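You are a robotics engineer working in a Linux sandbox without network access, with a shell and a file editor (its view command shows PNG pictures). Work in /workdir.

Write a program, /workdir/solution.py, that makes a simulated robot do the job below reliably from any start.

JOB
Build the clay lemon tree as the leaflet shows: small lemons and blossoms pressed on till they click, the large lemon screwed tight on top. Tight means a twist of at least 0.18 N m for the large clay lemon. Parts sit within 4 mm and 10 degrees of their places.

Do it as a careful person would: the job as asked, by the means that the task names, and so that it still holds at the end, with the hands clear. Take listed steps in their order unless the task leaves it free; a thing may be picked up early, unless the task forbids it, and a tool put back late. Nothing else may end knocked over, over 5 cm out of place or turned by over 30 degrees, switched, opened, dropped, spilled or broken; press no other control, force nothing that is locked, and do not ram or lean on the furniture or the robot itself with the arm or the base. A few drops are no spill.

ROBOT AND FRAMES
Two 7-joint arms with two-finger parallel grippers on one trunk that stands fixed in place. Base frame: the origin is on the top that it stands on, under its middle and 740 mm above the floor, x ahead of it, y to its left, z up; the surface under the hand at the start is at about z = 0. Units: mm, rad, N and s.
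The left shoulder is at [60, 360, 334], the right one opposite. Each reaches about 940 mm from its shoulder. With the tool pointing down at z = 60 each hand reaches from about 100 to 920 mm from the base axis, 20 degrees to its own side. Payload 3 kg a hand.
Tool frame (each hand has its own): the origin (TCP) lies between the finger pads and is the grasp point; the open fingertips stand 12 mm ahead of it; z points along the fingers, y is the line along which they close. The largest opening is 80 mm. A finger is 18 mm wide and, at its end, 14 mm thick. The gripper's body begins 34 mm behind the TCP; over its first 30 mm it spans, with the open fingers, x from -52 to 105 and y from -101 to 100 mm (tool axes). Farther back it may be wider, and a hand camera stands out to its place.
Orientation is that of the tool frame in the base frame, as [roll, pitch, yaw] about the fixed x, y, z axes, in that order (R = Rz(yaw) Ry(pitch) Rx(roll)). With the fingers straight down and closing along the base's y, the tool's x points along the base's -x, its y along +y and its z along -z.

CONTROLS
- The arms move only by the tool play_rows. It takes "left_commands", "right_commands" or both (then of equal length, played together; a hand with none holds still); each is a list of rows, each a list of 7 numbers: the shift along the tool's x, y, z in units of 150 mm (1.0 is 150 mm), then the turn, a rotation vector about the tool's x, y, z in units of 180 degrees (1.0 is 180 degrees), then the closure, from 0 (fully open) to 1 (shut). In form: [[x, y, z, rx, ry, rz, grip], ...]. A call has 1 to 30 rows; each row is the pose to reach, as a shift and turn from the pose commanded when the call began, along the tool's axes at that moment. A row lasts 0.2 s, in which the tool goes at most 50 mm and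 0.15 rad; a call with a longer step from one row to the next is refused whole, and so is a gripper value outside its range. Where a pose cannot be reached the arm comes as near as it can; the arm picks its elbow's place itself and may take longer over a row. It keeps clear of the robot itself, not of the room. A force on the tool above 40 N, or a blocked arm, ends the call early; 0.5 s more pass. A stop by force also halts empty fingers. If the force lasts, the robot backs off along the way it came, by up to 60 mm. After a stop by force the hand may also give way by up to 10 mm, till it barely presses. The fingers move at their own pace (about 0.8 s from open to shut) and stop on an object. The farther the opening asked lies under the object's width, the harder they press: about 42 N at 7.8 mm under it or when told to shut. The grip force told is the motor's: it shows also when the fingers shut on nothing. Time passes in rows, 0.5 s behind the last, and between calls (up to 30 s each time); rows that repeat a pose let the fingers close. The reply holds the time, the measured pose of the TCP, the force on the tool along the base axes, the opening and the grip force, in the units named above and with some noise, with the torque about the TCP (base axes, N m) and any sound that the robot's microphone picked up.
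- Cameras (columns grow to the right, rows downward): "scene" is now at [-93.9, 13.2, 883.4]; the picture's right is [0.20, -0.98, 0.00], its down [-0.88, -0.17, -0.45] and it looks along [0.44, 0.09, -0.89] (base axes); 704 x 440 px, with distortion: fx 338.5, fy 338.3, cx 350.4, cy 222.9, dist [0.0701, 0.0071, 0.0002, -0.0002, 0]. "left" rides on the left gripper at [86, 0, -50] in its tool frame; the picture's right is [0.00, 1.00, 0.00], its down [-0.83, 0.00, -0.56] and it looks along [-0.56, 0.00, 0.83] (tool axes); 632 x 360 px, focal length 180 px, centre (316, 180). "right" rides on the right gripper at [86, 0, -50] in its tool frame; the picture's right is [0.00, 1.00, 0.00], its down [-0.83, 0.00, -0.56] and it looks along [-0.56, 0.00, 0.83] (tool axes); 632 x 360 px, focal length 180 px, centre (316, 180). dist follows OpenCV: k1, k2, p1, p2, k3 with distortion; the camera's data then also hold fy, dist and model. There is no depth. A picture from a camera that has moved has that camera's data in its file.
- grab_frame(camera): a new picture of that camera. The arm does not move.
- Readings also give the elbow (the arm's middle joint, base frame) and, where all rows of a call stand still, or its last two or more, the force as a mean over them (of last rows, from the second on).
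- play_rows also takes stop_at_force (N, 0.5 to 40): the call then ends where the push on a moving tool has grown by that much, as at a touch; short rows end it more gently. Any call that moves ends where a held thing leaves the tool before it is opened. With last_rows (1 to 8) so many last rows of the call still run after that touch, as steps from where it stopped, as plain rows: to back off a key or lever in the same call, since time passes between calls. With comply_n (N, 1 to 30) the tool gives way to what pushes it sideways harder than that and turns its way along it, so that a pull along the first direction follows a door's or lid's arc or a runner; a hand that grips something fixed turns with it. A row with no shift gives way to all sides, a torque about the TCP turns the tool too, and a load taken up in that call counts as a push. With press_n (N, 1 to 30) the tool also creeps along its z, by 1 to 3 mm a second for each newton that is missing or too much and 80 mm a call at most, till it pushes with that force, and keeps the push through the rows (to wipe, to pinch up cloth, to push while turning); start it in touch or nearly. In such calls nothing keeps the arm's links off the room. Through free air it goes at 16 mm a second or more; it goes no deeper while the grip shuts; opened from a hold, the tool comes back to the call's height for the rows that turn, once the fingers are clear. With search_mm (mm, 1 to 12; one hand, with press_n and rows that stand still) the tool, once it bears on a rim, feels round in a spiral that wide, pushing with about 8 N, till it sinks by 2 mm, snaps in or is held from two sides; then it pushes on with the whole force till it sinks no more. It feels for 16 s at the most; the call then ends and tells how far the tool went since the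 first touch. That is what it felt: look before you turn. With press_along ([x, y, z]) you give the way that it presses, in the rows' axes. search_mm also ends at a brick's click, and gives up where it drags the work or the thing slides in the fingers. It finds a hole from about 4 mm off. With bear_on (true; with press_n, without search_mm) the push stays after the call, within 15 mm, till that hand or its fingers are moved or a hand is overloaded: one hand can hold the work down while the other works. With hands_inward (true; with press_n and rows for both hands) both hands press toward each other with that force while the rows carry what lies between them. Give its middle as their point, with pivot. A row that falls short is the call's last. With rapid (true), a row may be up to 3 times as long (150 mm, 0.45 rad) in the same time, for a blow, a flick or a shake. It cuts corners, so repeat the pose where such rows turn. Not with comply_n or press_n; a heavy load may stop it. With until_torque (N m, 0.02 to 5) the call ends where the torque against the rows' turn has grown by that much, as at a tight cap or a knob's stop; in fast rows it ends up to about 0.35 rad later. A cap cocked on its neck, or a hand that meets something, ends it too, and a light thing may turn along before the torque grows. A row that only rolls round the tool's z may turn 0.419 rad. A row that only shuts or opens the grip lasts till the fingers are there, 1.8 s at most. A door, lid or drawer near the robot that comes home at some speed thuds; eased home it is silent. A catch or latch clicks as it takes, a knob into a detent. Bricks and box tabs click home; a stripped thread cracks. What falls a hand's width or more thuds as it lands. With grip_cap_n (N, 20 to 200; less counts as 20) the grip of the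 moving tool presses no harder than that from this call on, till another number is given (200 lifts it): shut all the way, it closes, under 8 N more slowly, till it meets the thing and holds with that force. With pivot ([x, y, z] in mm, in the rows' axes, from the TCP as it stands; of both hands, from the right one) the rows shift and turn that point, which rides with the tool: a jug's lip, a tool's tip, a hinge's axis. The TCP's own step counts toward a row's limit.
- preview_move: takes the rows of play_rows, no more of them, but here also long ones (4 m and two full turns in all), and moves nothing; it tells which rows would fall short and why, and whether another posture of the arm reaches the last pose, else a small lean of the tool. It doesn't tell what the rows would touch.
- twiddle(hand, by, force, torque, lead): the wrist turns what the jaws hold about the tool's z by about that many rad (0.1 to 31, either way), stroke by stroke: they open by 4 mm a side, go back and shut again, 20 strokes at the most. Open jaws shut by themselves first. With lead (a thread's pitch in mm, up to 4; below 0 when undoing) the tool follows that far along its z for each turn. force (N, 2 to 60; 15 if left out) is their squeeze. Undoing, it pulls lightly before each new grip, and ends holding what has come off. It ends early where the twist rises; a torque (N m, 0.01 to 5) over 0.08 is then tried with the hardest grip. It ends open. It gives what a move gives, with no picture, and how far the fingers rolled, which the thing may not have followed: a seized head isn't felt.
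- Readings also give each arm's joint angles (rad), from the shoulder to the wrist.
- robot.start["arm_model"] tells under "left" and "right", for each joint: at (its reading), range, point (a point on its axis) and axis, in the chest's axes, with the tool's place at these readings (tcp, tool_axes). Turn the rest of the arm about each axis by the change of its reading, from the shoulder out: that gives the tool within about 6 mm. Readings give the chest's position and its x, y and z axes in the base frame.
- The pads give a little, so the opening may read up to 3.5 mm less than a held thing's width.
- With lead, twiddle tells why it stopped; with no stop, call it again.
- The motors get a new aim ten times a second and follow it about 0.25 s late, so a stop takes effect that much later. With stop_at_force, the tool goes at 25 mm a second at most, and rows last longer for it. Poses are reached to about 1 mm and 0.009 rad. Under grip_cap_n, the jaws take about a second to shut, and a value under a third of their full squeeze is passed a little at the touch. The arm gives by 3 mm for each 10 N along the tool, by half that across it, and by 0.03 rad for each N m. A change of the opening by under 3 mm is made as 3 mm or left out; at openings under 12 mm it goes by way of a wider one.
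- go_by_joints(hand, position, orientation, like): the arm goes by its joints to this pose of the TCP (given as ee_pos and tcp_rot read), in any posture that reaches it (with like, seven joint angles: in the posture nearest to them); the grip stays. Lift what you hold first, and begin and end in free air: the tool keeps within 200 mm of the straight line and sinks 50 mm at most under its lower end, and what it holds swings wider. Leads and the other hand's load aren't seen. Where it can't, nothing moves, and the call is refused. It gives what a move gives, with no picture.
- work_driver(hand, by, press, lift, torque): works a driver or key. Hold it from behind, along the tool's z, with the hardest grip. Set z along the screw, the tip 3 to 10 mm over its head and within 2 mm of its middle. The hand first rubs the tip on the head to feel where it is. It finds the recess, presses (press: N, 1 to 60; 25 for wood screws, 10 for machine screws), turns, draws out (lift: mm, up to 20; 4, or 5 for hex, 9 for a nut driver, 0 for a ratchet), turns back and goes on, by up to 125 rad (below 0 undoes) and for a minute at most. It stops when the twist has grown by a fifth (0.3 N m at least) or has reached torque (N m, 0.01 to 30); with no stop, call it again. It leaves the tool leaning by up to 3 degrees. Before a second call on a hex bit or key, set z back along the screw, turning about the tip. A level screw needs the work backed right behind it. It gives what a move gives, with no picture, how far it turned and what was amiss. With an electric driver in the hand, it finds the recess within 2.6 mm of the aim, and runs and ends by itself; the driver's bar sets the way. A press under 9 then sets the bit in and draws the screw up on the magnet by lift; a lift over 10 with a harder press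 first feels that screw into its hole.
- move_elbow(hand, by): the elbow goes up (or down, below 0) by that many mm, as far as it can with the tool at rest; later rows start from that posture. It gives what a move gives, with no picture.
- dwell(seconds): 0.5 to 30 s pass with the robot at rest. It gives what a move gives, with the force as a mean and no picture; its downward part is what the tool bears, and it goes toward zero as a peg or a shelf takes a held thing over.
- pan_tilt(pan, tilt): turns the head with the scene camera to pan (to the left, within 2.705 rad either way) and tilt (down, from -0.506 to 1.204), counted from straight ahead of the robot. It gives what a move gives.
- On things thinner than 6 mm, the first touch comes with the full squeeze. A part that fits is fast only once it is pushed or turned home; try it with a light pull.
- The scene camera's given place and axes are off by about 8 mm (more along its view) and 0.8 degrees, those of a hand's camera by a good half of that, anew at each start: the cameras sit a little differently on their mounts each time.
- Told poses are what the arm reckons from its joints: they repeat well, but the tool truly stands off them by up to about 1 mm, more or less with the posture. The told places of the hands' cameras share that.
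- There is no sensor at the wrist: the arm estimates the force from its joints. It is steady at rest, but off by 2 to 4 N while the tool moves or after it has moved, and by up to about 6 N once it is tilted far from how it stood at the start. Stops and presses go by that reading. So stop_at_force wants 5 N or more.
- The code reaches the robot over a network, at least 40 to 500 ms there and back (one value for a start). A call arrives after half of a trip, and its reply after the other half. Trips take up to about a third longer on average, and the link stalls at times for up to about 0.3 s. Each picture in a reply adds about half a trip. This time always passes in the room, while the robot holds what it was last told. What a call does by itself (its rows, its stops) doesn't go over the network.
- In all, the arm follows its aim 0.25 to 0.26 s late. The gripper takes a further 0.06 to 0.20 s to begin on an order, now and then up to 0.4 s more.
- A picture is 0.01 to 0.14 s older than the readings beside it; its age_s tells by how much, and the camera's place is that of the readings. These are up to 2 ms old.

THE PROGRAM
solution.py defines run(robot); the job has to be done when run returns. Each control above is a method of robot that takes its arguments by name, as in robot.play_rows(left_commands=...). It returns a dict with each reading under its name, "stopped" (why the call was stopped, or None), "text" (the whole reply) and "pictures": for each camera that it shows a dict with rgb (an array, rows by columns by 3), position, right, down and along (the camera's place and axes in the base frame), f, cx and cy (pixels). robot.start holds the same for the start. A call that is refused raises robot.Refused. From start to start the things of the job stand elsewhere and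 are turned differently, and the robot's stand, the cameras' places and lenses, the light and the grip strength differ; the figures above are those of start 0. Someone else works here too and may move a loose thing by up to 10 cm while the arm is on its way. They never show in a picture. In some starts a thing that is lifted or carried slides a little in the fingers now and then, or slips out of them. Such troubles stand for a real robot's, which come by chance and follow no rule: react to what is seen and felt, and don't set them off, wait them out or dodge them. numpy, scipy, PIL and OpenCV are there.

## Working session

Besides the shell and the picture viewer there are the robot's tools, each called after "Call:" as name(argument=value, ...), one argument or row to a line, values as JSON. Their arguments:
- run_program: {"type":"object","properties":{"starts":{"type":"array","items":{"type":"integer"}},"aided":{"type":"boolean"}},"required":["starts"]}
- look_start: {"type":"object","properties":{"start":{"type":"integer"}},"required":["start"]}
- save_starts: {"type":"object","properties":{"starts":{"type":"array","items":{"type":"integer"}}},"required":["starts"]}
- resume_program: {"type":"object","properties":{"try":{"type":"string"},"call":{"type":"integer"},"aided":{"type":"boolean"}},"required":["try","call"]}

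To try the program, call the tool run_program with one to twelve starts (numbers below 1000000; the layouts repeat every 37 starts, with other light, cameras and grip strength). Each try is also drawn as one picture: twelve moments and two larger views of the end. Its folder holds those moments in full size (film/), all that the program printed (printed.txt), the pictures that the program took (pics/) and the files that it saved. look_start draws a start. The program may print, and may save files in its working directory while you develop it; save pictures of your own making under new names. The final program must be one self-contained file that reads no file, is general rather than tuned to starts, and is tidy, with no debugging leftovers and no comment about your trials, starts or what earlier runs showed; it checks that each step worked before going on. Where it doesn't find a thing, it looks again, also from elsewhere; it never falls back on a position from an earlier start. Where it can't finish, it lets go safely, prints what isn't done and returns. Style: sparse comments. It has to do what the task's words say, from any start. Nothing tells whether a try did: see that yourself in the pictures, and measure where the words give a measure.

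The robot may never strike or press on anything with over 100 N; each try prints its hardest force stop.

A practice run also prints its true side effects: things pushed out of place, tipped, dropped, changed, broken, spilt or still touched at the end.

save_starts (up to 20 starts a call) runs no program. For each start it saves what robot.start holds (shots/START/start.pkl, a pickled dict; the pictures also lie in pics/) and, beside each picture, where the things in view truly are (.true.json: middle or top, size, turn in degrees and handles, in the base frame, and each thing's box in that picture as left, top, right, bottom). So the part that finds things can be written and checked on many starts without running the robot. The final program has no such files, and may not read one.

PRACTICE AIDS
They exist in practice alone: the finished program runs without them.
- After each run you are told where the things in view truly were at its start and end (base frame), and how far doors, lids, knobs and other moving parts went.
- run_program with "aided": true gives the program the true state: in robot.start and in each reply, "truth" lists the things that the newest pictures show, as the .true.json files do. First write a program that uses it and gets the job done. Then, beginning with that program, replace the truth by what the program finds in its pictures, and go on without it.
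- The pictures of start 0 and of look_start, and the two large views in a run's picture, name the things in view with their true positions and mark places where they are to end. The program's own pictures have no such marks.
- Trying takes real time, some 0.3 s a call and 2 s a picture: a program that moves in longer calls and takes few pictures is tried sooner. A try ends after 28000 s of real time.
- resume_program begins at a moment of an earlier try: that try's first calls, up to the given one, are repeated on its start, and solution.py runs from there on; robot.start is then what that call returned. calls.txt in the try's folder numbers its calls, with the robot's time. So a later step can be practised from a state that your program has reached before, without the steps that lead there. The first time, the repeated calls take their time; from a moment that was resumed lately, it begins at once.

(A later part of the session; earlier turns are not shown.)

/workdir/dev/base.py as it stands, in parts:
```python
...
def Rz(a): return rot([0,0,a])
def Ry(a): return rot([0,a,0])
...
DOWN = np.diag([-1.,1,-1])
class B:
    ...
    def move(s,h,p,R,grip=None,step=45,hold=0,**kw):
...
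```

View /workdir/runs/004_start0/film.png

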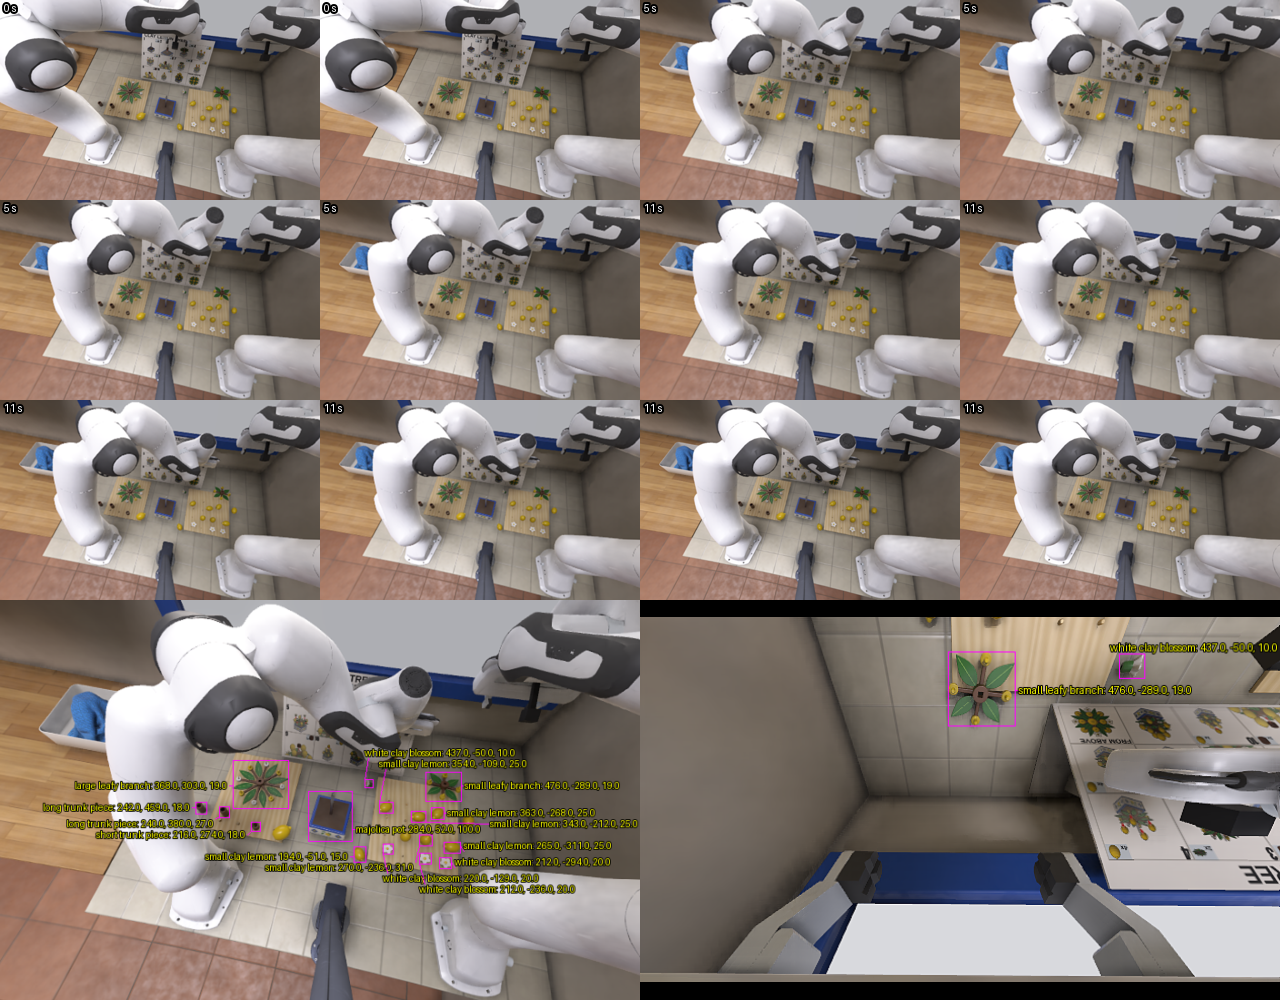

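View /workdir/pics/leaf_220_200.png

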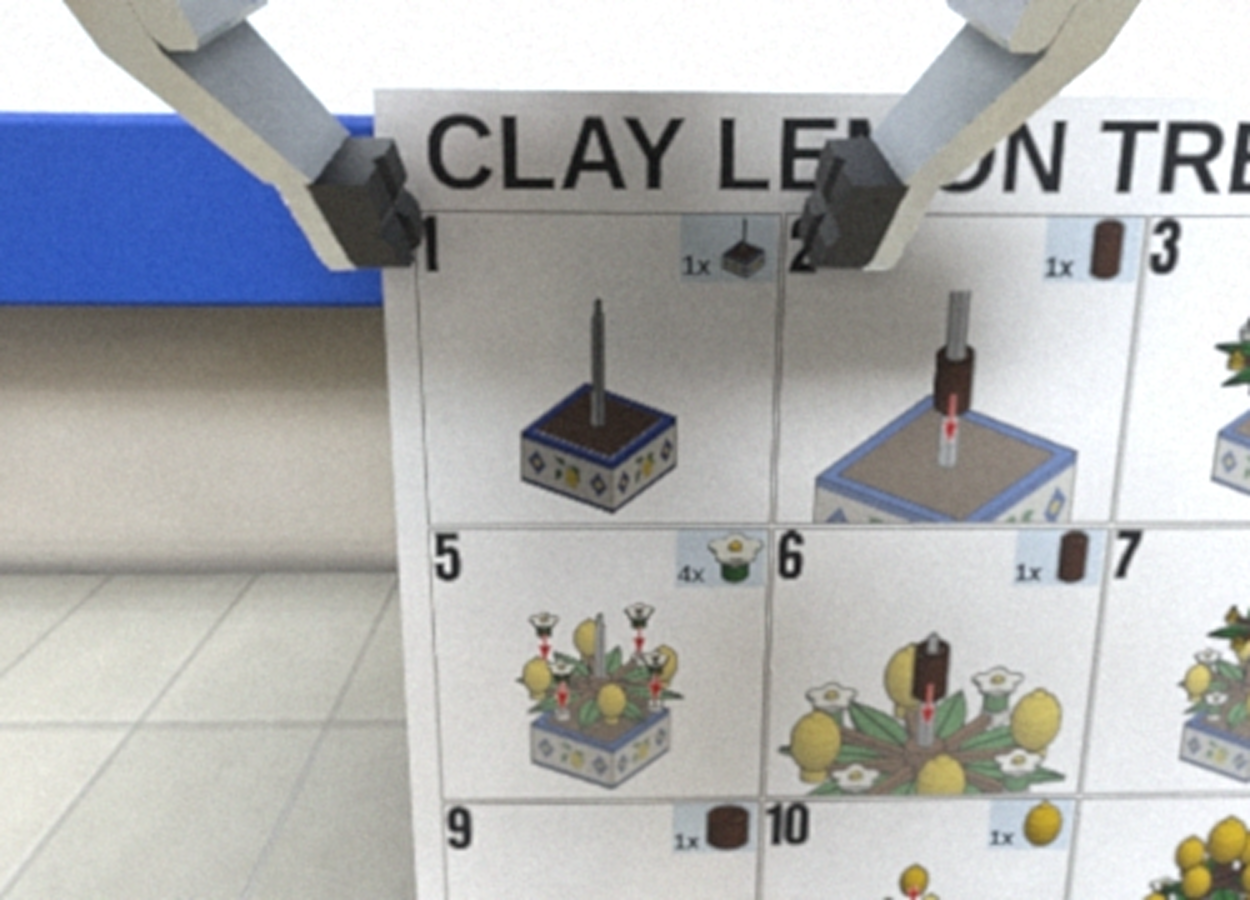

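View /workdir/pics/leaf_130_-80.png

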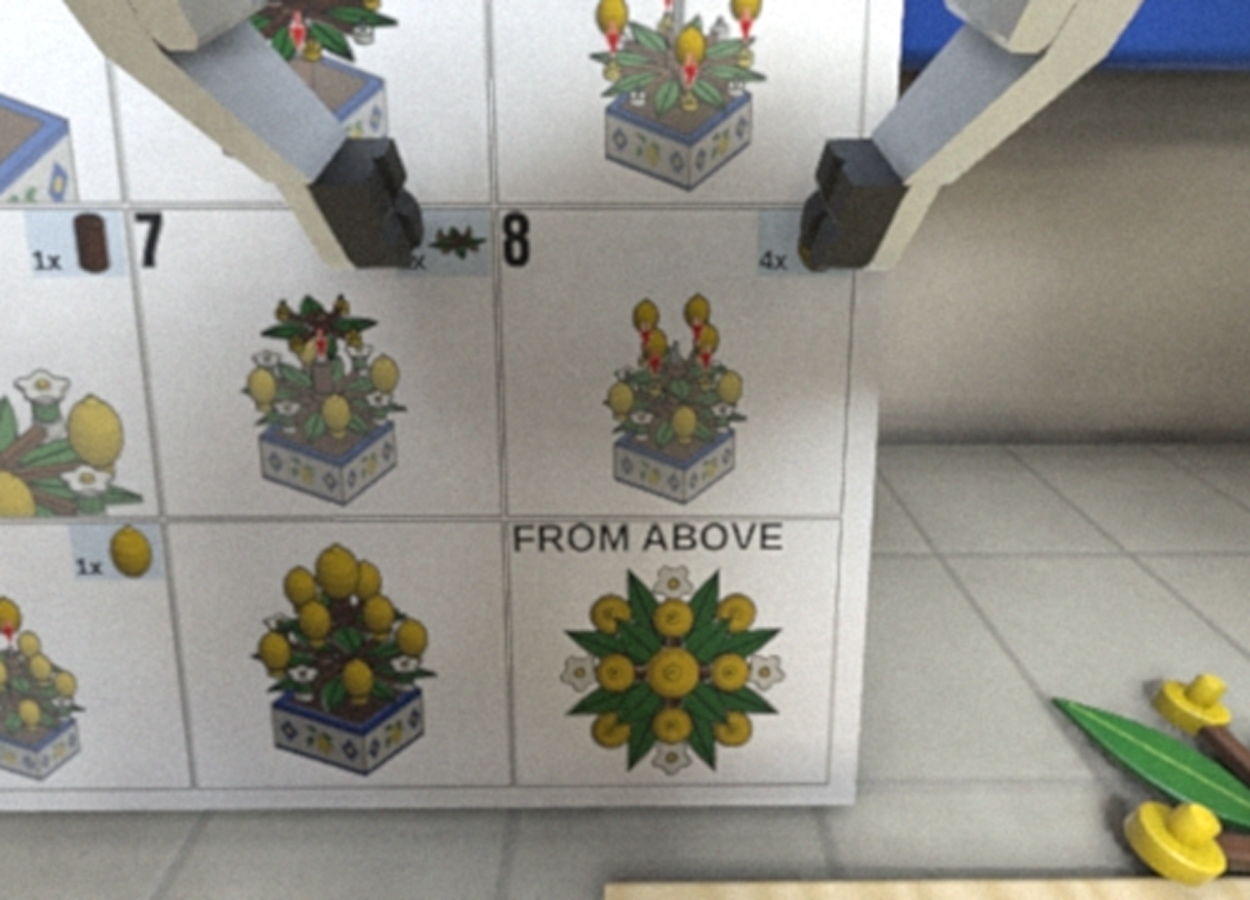

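View /workdir/pics/leaf_130_200.png

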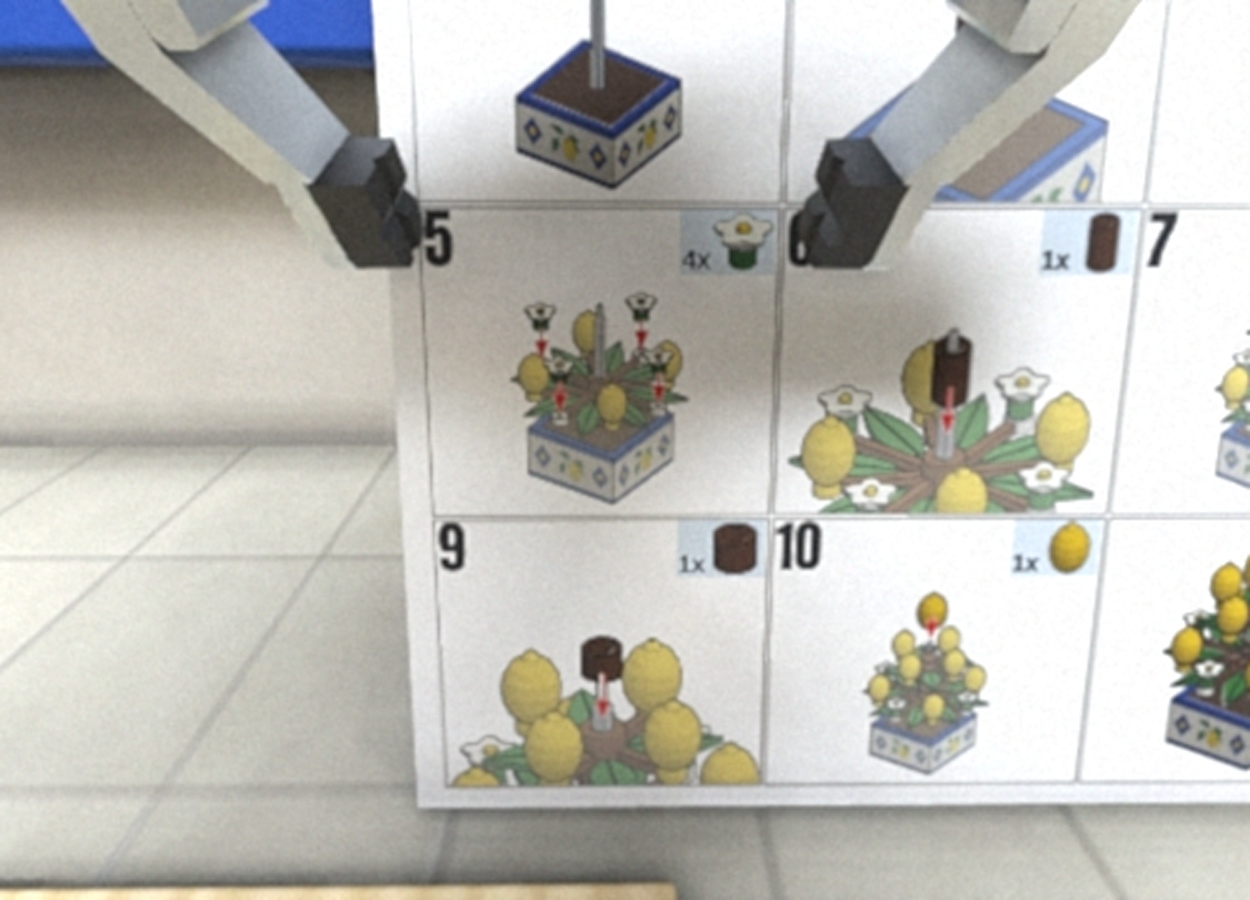

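```bash
cd /workdir; cat dev/base.py > solution.py; cat >> solution.py <<'E'
import pickle
CAM=np.array([86,0,-50.])
def run(robot):
    b=B(robot)
    def look(h,tgt,dist,pitch,yaw,name):
        # pitch: tool tilt so camera looks steeper
        R=Rz(np.radians(yaw))@Ry(np.radians(pitch))@DOWN
        c=np.array(tgt)-R@np.array([-0.5624,0,0.8269])*dist
        p=c-R@CAM
        p0=b.cmd[h][0]
        zs=max(p0[2],p[2],260)
        b.move(h,[p0[0],p0[1],zs],b.cmd[h][1])
        b.move(h,[p[0],p[1],zs],R)
        r=b.move(h,p,R,hold=2)
        print(name,p.round(),r[h+'_ee_pos'],r['stopped'])
        g=robot.grab_frame(camera=h)
        cv2.imwrite(f'c_{name}.png',g['pictures'][h]['rgb'][::-1,::-1,::-1])
        pickle.dump(g,open(f'c_{name}.pkl','wb'))
    look('left',[284,52,200],125,34,0,'rodtop')
    look('left',[368,303,20],140,34,0,'big')
    look('left',[368,303,20],140,0,0,'big2')
    look('left',[230,330,30],125,34,0,'trunks')
    look('left',[210,180,30],135,34,0,'blemon')
    b.move('left',[400,350,350],DOWN)
    look('right',[476,-289,20],130,34,0,'small')
    look('right',[340,-230,20],140,34,0,'lemons')
    look('right',[230,-230,20],140,34,0,'bloss')
    look('right',[420,-90,20],130,20,0,'bloss2')
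    look('right',[284,20,170],150,-20,80,'rodside')
    look('right',[300,-230,20],160,-15,80,'lemside')
E
```

```text
(no output)
```

Call:
run_program(
  starts=[0],
  aided=true,
)

```text
start 0: the program ran to its end; ended at 63 s after 45 calls; force stops 0; side effects: none; picture: runs/005_start0/film.png
truly, at the start (base frame, mm): majolica pot middle [284.0, 52.0, 100.0], turned -4.0 degrees; long trunk piece middle [240.0, 380.0, 27.0], turned -177.0 degrees; long trunk piece middle [242.0, 459.0, 18.0], turned 31.0 degrees; short trunk piece middle [216.0, 274.0, 18.0], turned -90.0 degrees; large leafy branch middle [368.0, 303.0, 19.0], turned -90.0 degrees; small leafy branch middle [476.0, -289.0, 19.0], turned 84.0 degrees; small clay lemon middle [354.0, -109.0, 25.0], turned -120.0 degrees; small clay lemon middle [363.0, -268.0, 25.0], turned -103.0 degrees; small clay lemon middle [270.0, -236.0, 31.0], turned -90.0 degrees; small clay lemon middle [265.0, -311.0, 25.0], turned -11.0 degrees; white clay blossom middle [437.0, -50.0, 10.0], turned -34.0 degrees; white clay blossom middle [220.0, -129.0, 20.0], turned 83.0 degrees; white clay blossom middle [212.0, -236.0, 20.0], turned -90.0 degrees; white clay blossom middle [212.0, -294.0, 20.0], turned -90.0 degrees; small clay lemon middle [194.0, -51.0, 15.0], turned 115.0 degrees; small clay lemon middle [343.0, -212.0, 25.0], turned -145.0 degrees
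truly, at the end (base frame, mm): majolica pot middle [284.0, 52.0, 100.0], turned -4.0 degrees; long trunk piece middle [240.0, 380.0, 27.0], turned -177.0 degrees; long trunk piece middle [242.0, 459.0, 18.0], turned 31.0 degrees; short trunk piece middle [216.0, 274.0, 18.0], turned -90.0 degrees; large leafy branch middle [368.0, 303.0, 19.0], turned -90.0 degrees; small leafy branch middle [476.0, -289.0, 19.0], turned 84.0 degrees; small clay lemon middle [354.0, -109.0, 25.0], turned -120.0 degrees; small clay lemon middle [363.0, -268.0, 25.0], turned -103.0 degrees; small clay lemon middle [270.0, -236.0, 31.0], turned -90.0 degrees; small clay lemon middle [265.0, -311.0, 25.0], turned -11.0 degrees; white clay blossom middle [437.0, -50.0, 10.0], turned -34.0 degrees; white clay blossom middle [220.0, -129.0, 20.0], turned 83.0 degrees; white clay blossom middle [212.0, -236.0, 20.0], turned -90.0 degrees; white clay blossom middle [212.0, -294.0, 20.0], turned -90.0 degrees; small clay lemon middle [194.0, -51.0, 15.0], turned 115.0 degrees; small clay lemon middle [343.0, -212.0, 25.0], turned -145.0 degrees
rodtop [327.  52. 235.] [327.0, 51.4, 235.6] None
big [411. 303.  70.] [410.4, 301.9, 70.1] None
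big2 [375. 303.  86.] [375.5, 302.3, 86.0] None
trunks [273. 330.  65.] [272.4, 329.9, 64.4] None
blemon [253. 180.  75.] [252.8, 179.9, 74.9] None
small [ 519. -289.   60.] [501.9, -289.0, 203.7] stopped in row 5 (right hand): the arm was blocked (hand on something outside); the commanded pose is now the measured one
lemons [ 383. -230.   70.] [383.3, -230.3, 70.9] None
bloss [ 273. -230.   70.] [272.6, -230.2, 70.4] None
bloss2 [452. -90.  70.] [451.6, -90.1, 69.5] None
rodside [280.  -3. 240.] [280.4, -3.8, 240.2] None
lemside [ 296. -255.   98.] [292.9, -202.3, 209.9] None
```

```bash
cd /workdir; cat > dev/mont.py <<'E'
import cv2,sys,numpy as np
# usage: mont.py out cols scale x0,y0,x1,y1|all files...
out,cols,sc,box=sys.argv[1],int(sys.argv[2]),float(sys.argv[3]),sys.argv[4]
ims=[]
for f in sys.argv[5:]:
    im=cv2.imread(f)
    if box!='all':
        x0,y0,x1,y1=map(int,box.split(',')); im=im[y0:y1,x0:x1]
    im=cv2.resize(im,None,fx=sc,fy=sc,interpolation=cv2.INTER_CUBIC if sc>=1 else cv2.INTER_AREA)
    cv2.putText(im,f.split('/')[-1][:-4],(3,12),0,0.45,(0,0,255),1)
    ims.append(im)
H=max(i.shape[0] for i in ims);W=max(i.shape[1] for i in ims)
ims=[cv2.copyMakeBorder(i,0,H-i.shape[0],0,W-i.shape[1],0) for i in ims]
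while len(ims)%cols: ims.append(np.zeros_like(ims[0]))
cv2.imwrite(out,np.vstack([np.hstack(ims[i:i+cols]) for i in range(0,len(ims),cols)]))
E
cd runs/005_start0; python3 ../../dev/mont.py ../../pics/m1.png 2 2.2 166,50,466,310 c_rodtop.png c_big.png c_trunks.png c_blemon.png;  python3 ../../dev/mont.py ../../pics/m2.png 2 2.2 166,50,466,310 c_lemons.png c_bloss.png c_bloss2.png c_rodside.png
```

```text
(no output)
```

View /workdir/pics/m1.png

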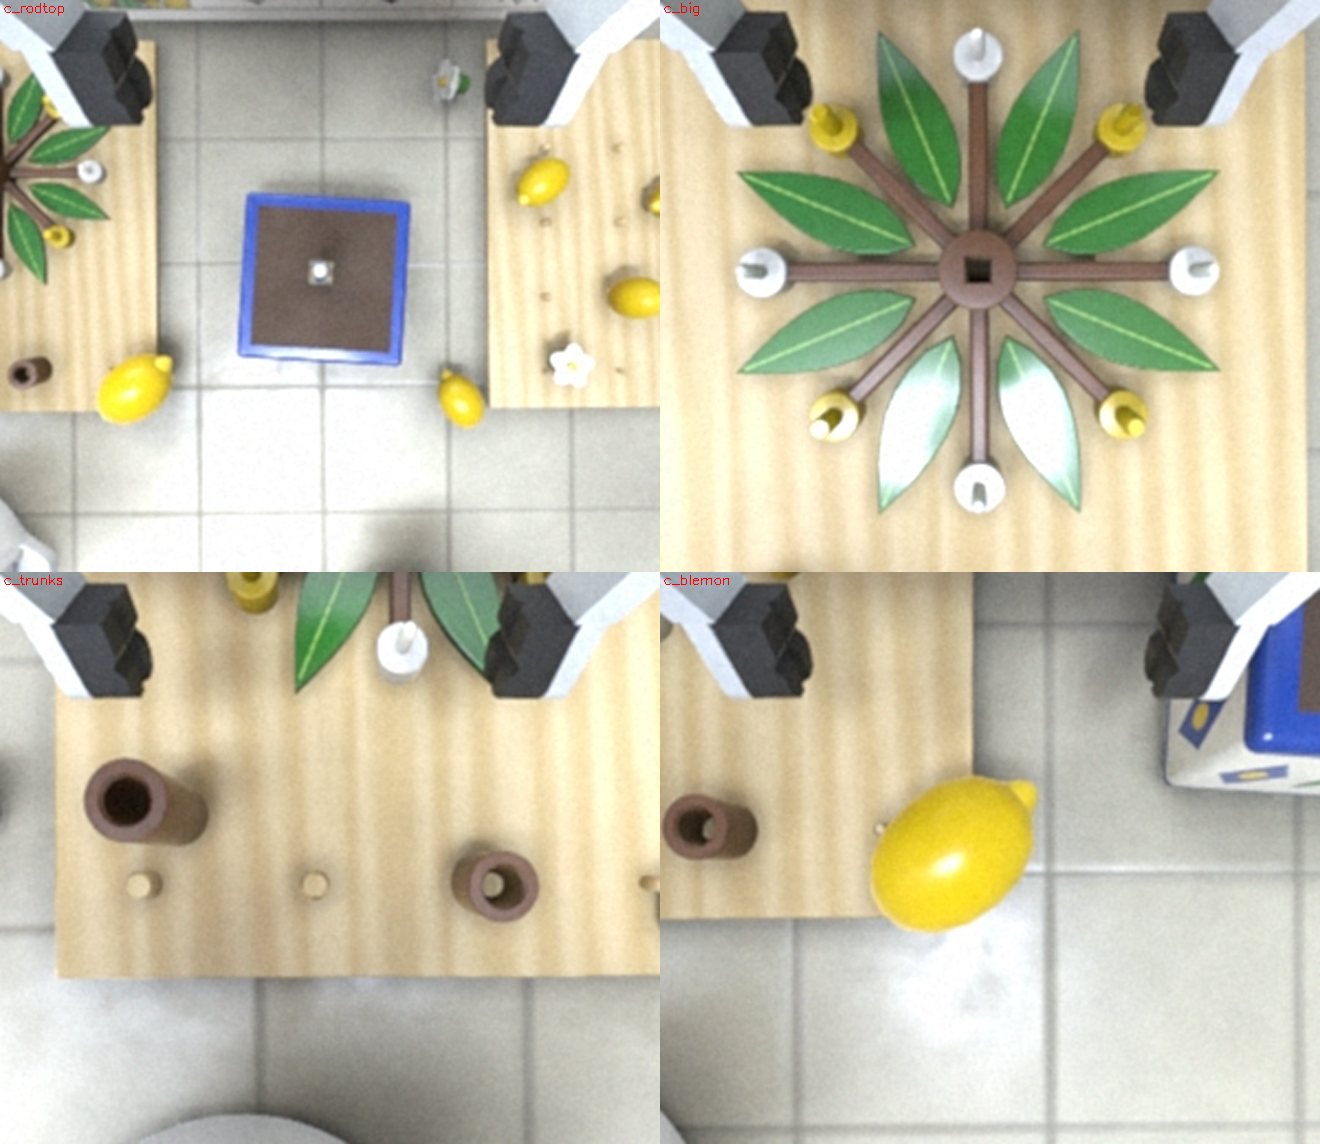

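View /workdir/pics/m2.png

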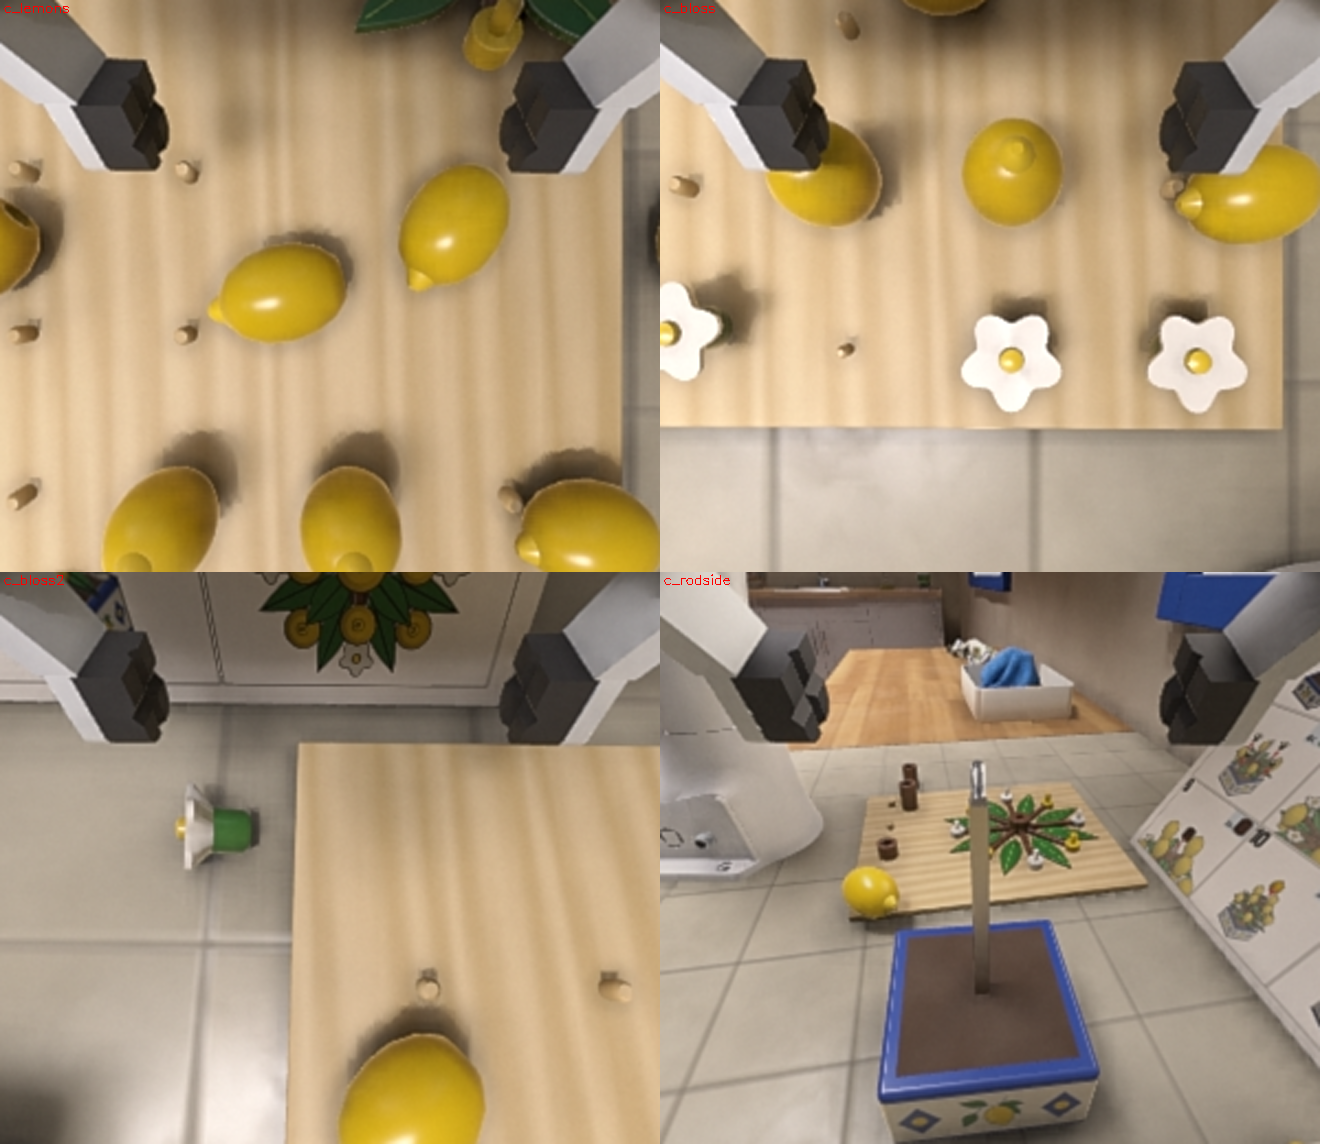

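```bash
cd /workdir; cat > dev/stats.py <<'E'
import json,sys,glob,collections,numpy as np,pickle
A=collections.defaultdict(list)
for s in range(37):
    seen={}
    for c in ('scene','left','right'):
        for t in json.load(open(f'shots/{s}/pics/000_{c}.true.json'))['things']:
            seen[(t['name'],tuple(t['centre']))]=t
    for k,t in seen.items(): A[k[0]].append((s,*t['centre'],t['yaw'],t['tilt']))
for k,v in A.items():
    v=np.array(v); print(k,len(v),'x',v[:,1].min(),v[:,1].max(),'y',v[:,2].min(),v[:,2].max())
    print('   (z,tilt):',sorted(collections.Counter([(int(a),int(b)) for a,b in v[:,[3,5]]]).items(),key=lambda x:x[0][::-1]))
for k in ('majolica pot','large leafy branch','small leafy branch'):
    print(k,[tuple(int(x) for x in r) for r in A[k]])
for k in ('long trunk piece','short trunk piece'):
    print(k,[tuple(int(x) for x in r) for r in A[k] if r[5]>5])
k='white clay blossom';print(k,[tuple(int(x) for x in r) for r in A[k] if r[5]>100])
for s in range(37):
    d=pickle.load(open(f'shots/{s}/start.pkl','rb'))
    print(s,d['left_ee_pos'],d['right_ee_pos'],d['chest position'],d['head pan, tilt'],d['pictures']['scene']['position'],d['pictures']['left']['f'],d['pictures']['right']['f'],d['pictures']['scene']['f']) if s<10 else 0
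E
python3 dev/stats.py; python3 dev/mont.py pics/m1.png 3 0.8 80,70,624,400 $(for s in 2 3 4 5 6 7 8 9 10 11 12 13; do echo shots/$s/pics/000_scene.png; done)
```

```text
majolica pot 37 x 237.0 428.0 y -135.0 85.0
   (z,tilt): [((100, 0), 37)]
long trunk piece 72 x 199.0 376.0 y 138.0 479.0
   (z,tilt): [((18, 0), 20), ((27, 0), 46), ((11, 90), 6)]
short trunk piece 37 x 186.0 366.0 y 124.0 460.0
   (z,tilt): [((9, 0), 8), ((18, 0), 26), ((13, 28), 1), ((13, 31), 1), ((11, 90), 1)]
large leafy branch 37 x 318.0 422.0 y 153.0 410.0
   (z,tilt): [((19, 0), 37)]
small leafy branch 37 x 363.0 481.0 y -463.0 -268.0
   (z,tilt): [((19, 0), 34), ((18, 8), 2), ((19, 9), 1)]
small clay lemon 227 x 104.0 539.0 y -444.0 -14.0
   (z,tilt): [((31, 0), 121), ((25, 83), 1), ((16, 84), 2), ((25, 84), 63), ((16, 87), 1), ((25, 90), 15), ((15, 98), 11), ((24, 98), 12), ((25, 98), 1)]
white clay blossom 145 x 130.0 533.0 y -460.0 -29.0
   (z,tilt): [((11, 0), 3), ((20, 0), 122), ((20, 5), 1), ((10, 68), 6), ((10, 69), 4), ((10, 70), 1), ((11, 70), 1), ((11, 180), 7)]
majolica pot [(0, 284, 52, 100, -4, 0), (1, 365, 68, 100, 174, 0), (2, 309, 25, 100, -162, 0), (3, 319, 41, 100, 116, 0), (4, 358, 79, 100, 162, 0), (5, 292, 45, 100, 87, 0), (6, 321, 27, 100, 21, 0), (7, 312, 47, 100, 31, 0), (8, 369, 59, 100, 112, 0), (9, 340, 37, 100, -27, 0), (10, 303, 85, 100, -83, 0), (11, 287, 55, 100, -132, 0), (12, 329, 46, 100, 168, 0), (13, 359, -36, 100, 30, 0), (14, 356, 28, 100, -95, 0), (15, 365, 38, 100, -140, 0), (16, 325, 35, 100, 142, 0), (17, 367, 65, 100, 150, 0), (18, 309, 58, 100, -158, 0), (19, 382, -114, 100, -127, 0), (20, 428, -109, 100, 32, 0), (21, 286, 57, 100, 36, 0), (22, 282, 53, 100, 15, 0), (23, 327, 45, 100, 1, 0), (24, 300, 52, 100, -59, 0), (25, 416, -24, 100, 9, 0), (26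, 365, -48, 100, 93, 0), (27, 344, 41, 100, -20, 0), (28, 237, 27, 100, 159, 0), (29, 299, 77, 100, -154, 0), (30, 378, 71, 100, -126, 0), (31, 310, 50, 100, 114, 0), (32, 344, 43, 100, 173, 0), (33, 318, 70, 100, 101, 0), (34, 341, -135, 100, -1, 0), (35, 378, 41, 100, 78, 0), (36, 355, 31, 100, -49, 0)]
large leafy branch [(0, 368, 303, 19, -90, 0), (1, 369, 293, 19, -91, 0), (2, 366, 291, 19, -91, 0), (3, 368, 303, 19, -90, 0), (4, 368, 308, 19, -91, 0), (5, 368, 303, 19, -90, 0), (6, 344, 295, 19, 9, 0), (7, 362, 293, 19, -93, 0), (8, 368, 303, 19, -90, 0), (9, 368, 303, 19, -90, 0), (10, 321, 322, 19, -5, 0), (11, 422, 367, 19, -89, 0), (12, 368, 303, 19, -90, 0), (13, 417, 226, 19, -15, 0), (14, 360, 344, 19, -77, 0), (15, 400, 386, 19, -5, 0), (16, 369, 287, 19, -90, 0), (17, 357, 283, 19, -89, 0), (18, 379, 400, 19, -33, 0), (19, 418, 153, 19, -90, 0), (20, 409, 193, 19, 105, 0), (21, 391, 401, 19, 0, 0), (22, 358, 273, 19, -88, 0), (23, 370, 410, 19, -149, 0), (24, 368, 308, 19, -90, 0), (25, 418, 203, 19, -90, 0), (26, 420, 194, 19, -91, 0), (27, 368, 303, 19, -90, 0), (28, 318, 303, 19, -90, 0), (29, 368, 303, 19, -90, 0), (30, 342, 288, 19, -92, 0), (31, 362, 298, 19, -90, 0), (32, 368, 303, 19, -90, 0), (33, 368, 303, 19, -90, 0), (34, 418, 153, 19, -90, 0), (35, 417, 390, 19, 88, 0), (36, 365, 268, 19, -91, 0)]
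small leafy branch [(0, 476, -289, 19, 84, 9), (1, 424, -316, 19, 77, 0), (2, 472, -270, 19, -81, 0), (3, 384, -292, 19, -64, 0), (4, 418, -306, 19, -66, 0), (5, 436, -295, 19, -161, 0), (6, 462, -301, 19, 75, 0), (7, 424, -303, 19, 89, 0), (8, 437, -292, 19, 47, 0), (9, 363, -317, 19, -6, 0), (10, 415, -303, 19, 35, 0), (11, 379, -287, 19, -73, 0), (12, 404, -312, 19, 146, 0), (13, 448, -371, 19, -90, 0), (14, 453, -289, 19, -63, 0), (15, 414, -314, 19, 148, 0), (16, 436, -291, 19, -68, 0), (17, 461, -290, 19, -108, 0), (18, 389, -293, 19, -21, 0), (19, 433, -455, 19, -150, 0), (20, 468, -453, 19, 176, 0), (21, 398, -271, 19, -90, 0), (22, 367, -282, 19, -3, 0), (23, 448, -280, 19, -172, 0), (24, 447, -303, 18, 157, 8), (25, 449, -393, 19, 21, 0), (26, 449, -400, 19, 176, 0), (27, 481, -268, 18, 177, 8), (28, 400, -321, 19, -87, 0), (29, 392, -322, 19, 45, 0), (30, 380, -315, 19, -89, 0), (31, 427, -296, 19, -133, 0), (32, 393, -322, 19, -42, 0), (33, 367, -281, 19, -178, 0), (34, 434, -463, 19, 7, 0), (35, 460, -277, 19, -117, 0), (36, 471, -298, 19, 38, 0)]
long trunk piece [(1, 296, 443, 11, -9, 90), (5, 280, 443, 11, 177, 90), (12, 337, 447, 11, 0, 90), (27, 252, 458, 11, 175, 90), (31, 325, 442, 11, 5, 90), (32, 272, 453, 11, 172, 90)]
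short trunk piece [(1, 366, 431, 11, 5, 90), (15, 269, 435, 13, -13, 28), (18, 233, 434, 13, 178, 31)]
white clay blossom [(4, 145, -189, 11, -80, 180), (12, 145, -165, 11, 14, 180), (14, 130, -217, 11, 155, 180), (31, 142, -153, 11, -13, 180), (32, 148, -175, 11, 108, 180), (33, 226, -32, 11, -67, 180), (33, 512, -277, 11, -120, 180)]
0 [482.9, 46.1, 371.2] [527.3, -322.9, 327.7] [0.1, 0.0, 334.2] [0.197, 1.107] [-93.9  13.2 883.4] 179.9 179.9 338.5
1 [548.9, 225.3, 329.5] [552.1, -348.1, 266.6] [-0.0, -0.0, 333.9] [-0.005, 1.112] [-9.31e+01 -4.00e-01  8.83e+02] 179.9 179.9 285.5
2 [570.0, 131.7, 347.3] [483.6, -267.6, 345.3] [0.1, -0.1, 334.1] [0.096, 1.189] [-99.6   5.8 878.1] 179.9 179.9 351.7
3 [539.9, 147.6, 272.1] [470.2, -303.5, 310.3] [-0.1, 0.1, 334.0] [0.223, 1.119] [-95.2  14.6 882.5] 179.9 179.9 268.3
4 [525.4, 193.5, 307.1] [514.5, -221.1, 293.7] [-0.0, -0.0, 334.2] [0.012, 1.114] [-9.320e+01  8.000e-01  8.828e+02] 179.9 179.9 307.4
5 [528.9, 184.0, 283.9] [595.6, -244.5, 299.8] [0.1, 0.1, 333.9] [0.033, 1.115] [-93.4   2.2 882.8] 179.9 179.9 330.4
6 [553.2, 214.2, 371.1] [585.6, -315.8, 352.1] [-0.3, -0.0, 334.0] [0.148, 1.162] [-97.7   9.3 879.7] 179.9 179.9 275.8
7 [615.4, 132.2, 302.4] [591.9, -292.0, 280.4] [0.1, -0.0, 334.1] [0.185, 1.145] [-96.8  11.7 880.9] 179.9 179.9 334.7
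8 [591.5, 262.4, 324.5] [573.8, -264.1, 265.6] [-0.0, -0.0, 334.2] [0.211, 1.108] [-94.2  14.1 883.3] 179.9 179.9 293.1
9 [541.1, 142.9, 316.6] [500.1, -208.0, 321.4] [0.0, -0.0, 334.1] [-0.047, 1.117] [-93.5  -3.2 882.7] 179.9 179.9 305.4
```

View /workdir/pics/m1.png

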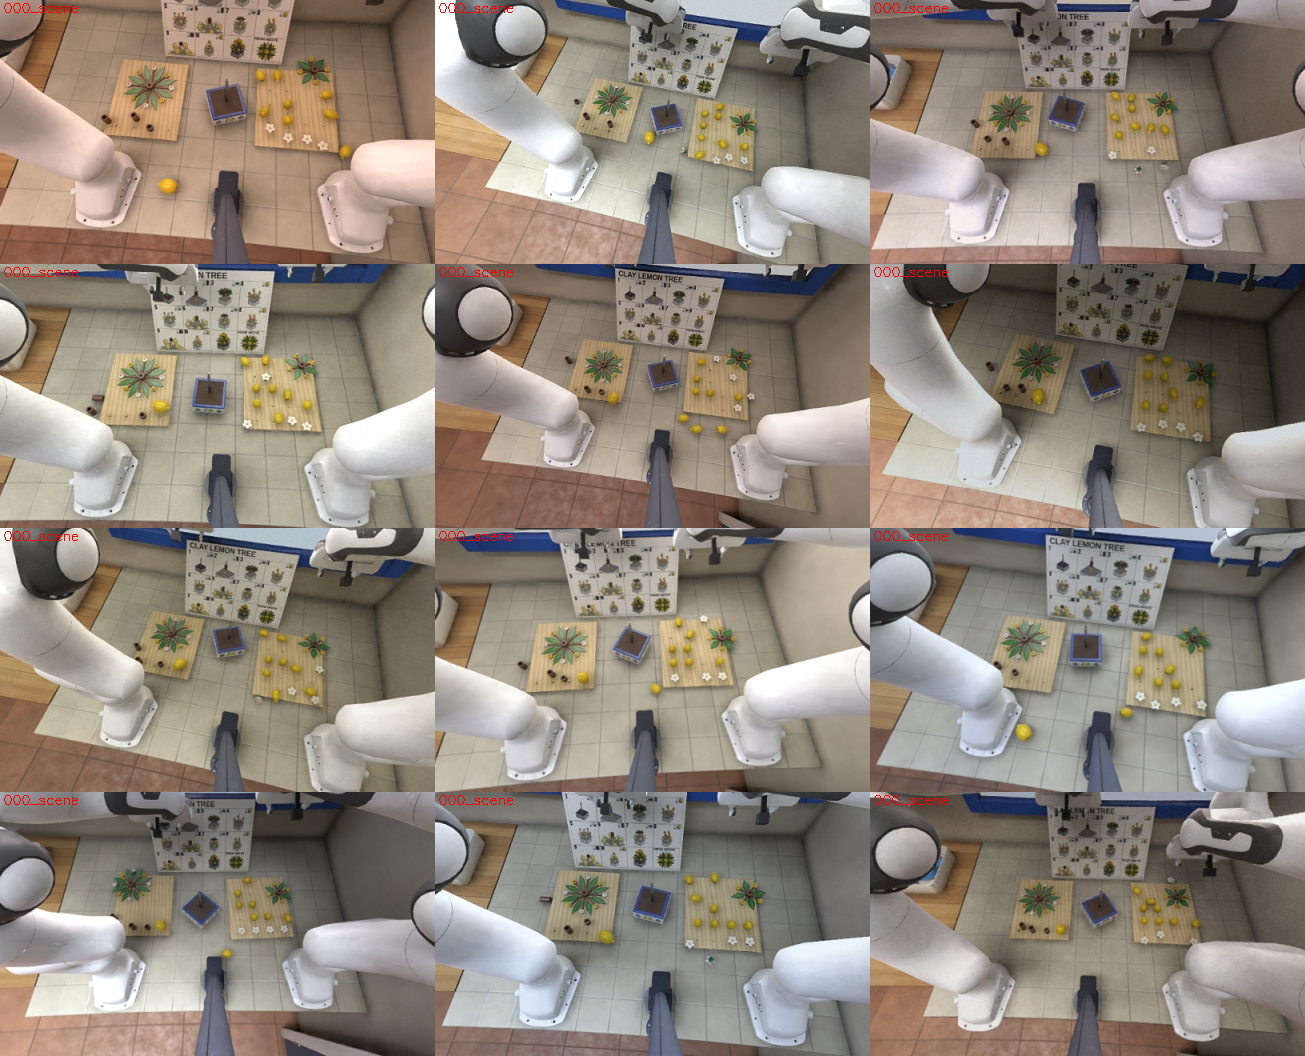

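```bash
cd /workdir; cat > dev/topview.py <<'E'
import cv2,sys,numpy as np,pickle
def proj(c,P):
    d=P-c['position']; x=d@c['right']/(d@c['along']); y=d@c['down']/(d@c['along'])
    if 'dist' in c:
        k1,k2,p1,p2,k3=c['dist']; r=x*x+y*y; k=1+k1*r+k2*r*r+k3*r**3
        x,y=x*k+2*p1*x*y+p2*(r+2*x*x),y*k+p1*(r+2*y*y)+2*p2*x*y
    return x*c['f']+c['cx'],y*c.get('fy',c['f'])+c['cy']
ims=[]
for s in map(int,sys.argv[2:]):
    c=pickle.load(open(f'shots/{s}/start.pkl','rb'))['pictures']['scene']
    X,Y=np.meshgrid(np.arange(600,-40,-2.5),np.arange(540,-560,-2.5),indexing='ij')
    u,v=proj(c,np.stack([X,Y,X*0+15],-1))
    im=cv2.remap(c['rgb'],u.astype('f4'),v.astype('f4'),cv2.INTER_CUBIC)[...,::-1].copy()
    cv2.putText(im,str(s),(3,14),0,0.55,(0,0,255),2); ims.append(im)
while len(ims)%3: ims.append(ims[0]*0)
cv2.imwrite(sys.argv[1],np.vstack([np.hstack(ims[i:i+3]) for i in range(0,len(ims),3)]))
E
python3 dev/topview.py pics/m1.png 14 15 16 17 18 19 20 21 22 23 24 25;python3 dev/topview.py pics/m2.png 26 27 28 29 30 31 32 33 34 35 36 10
```

```text
(no output)
```

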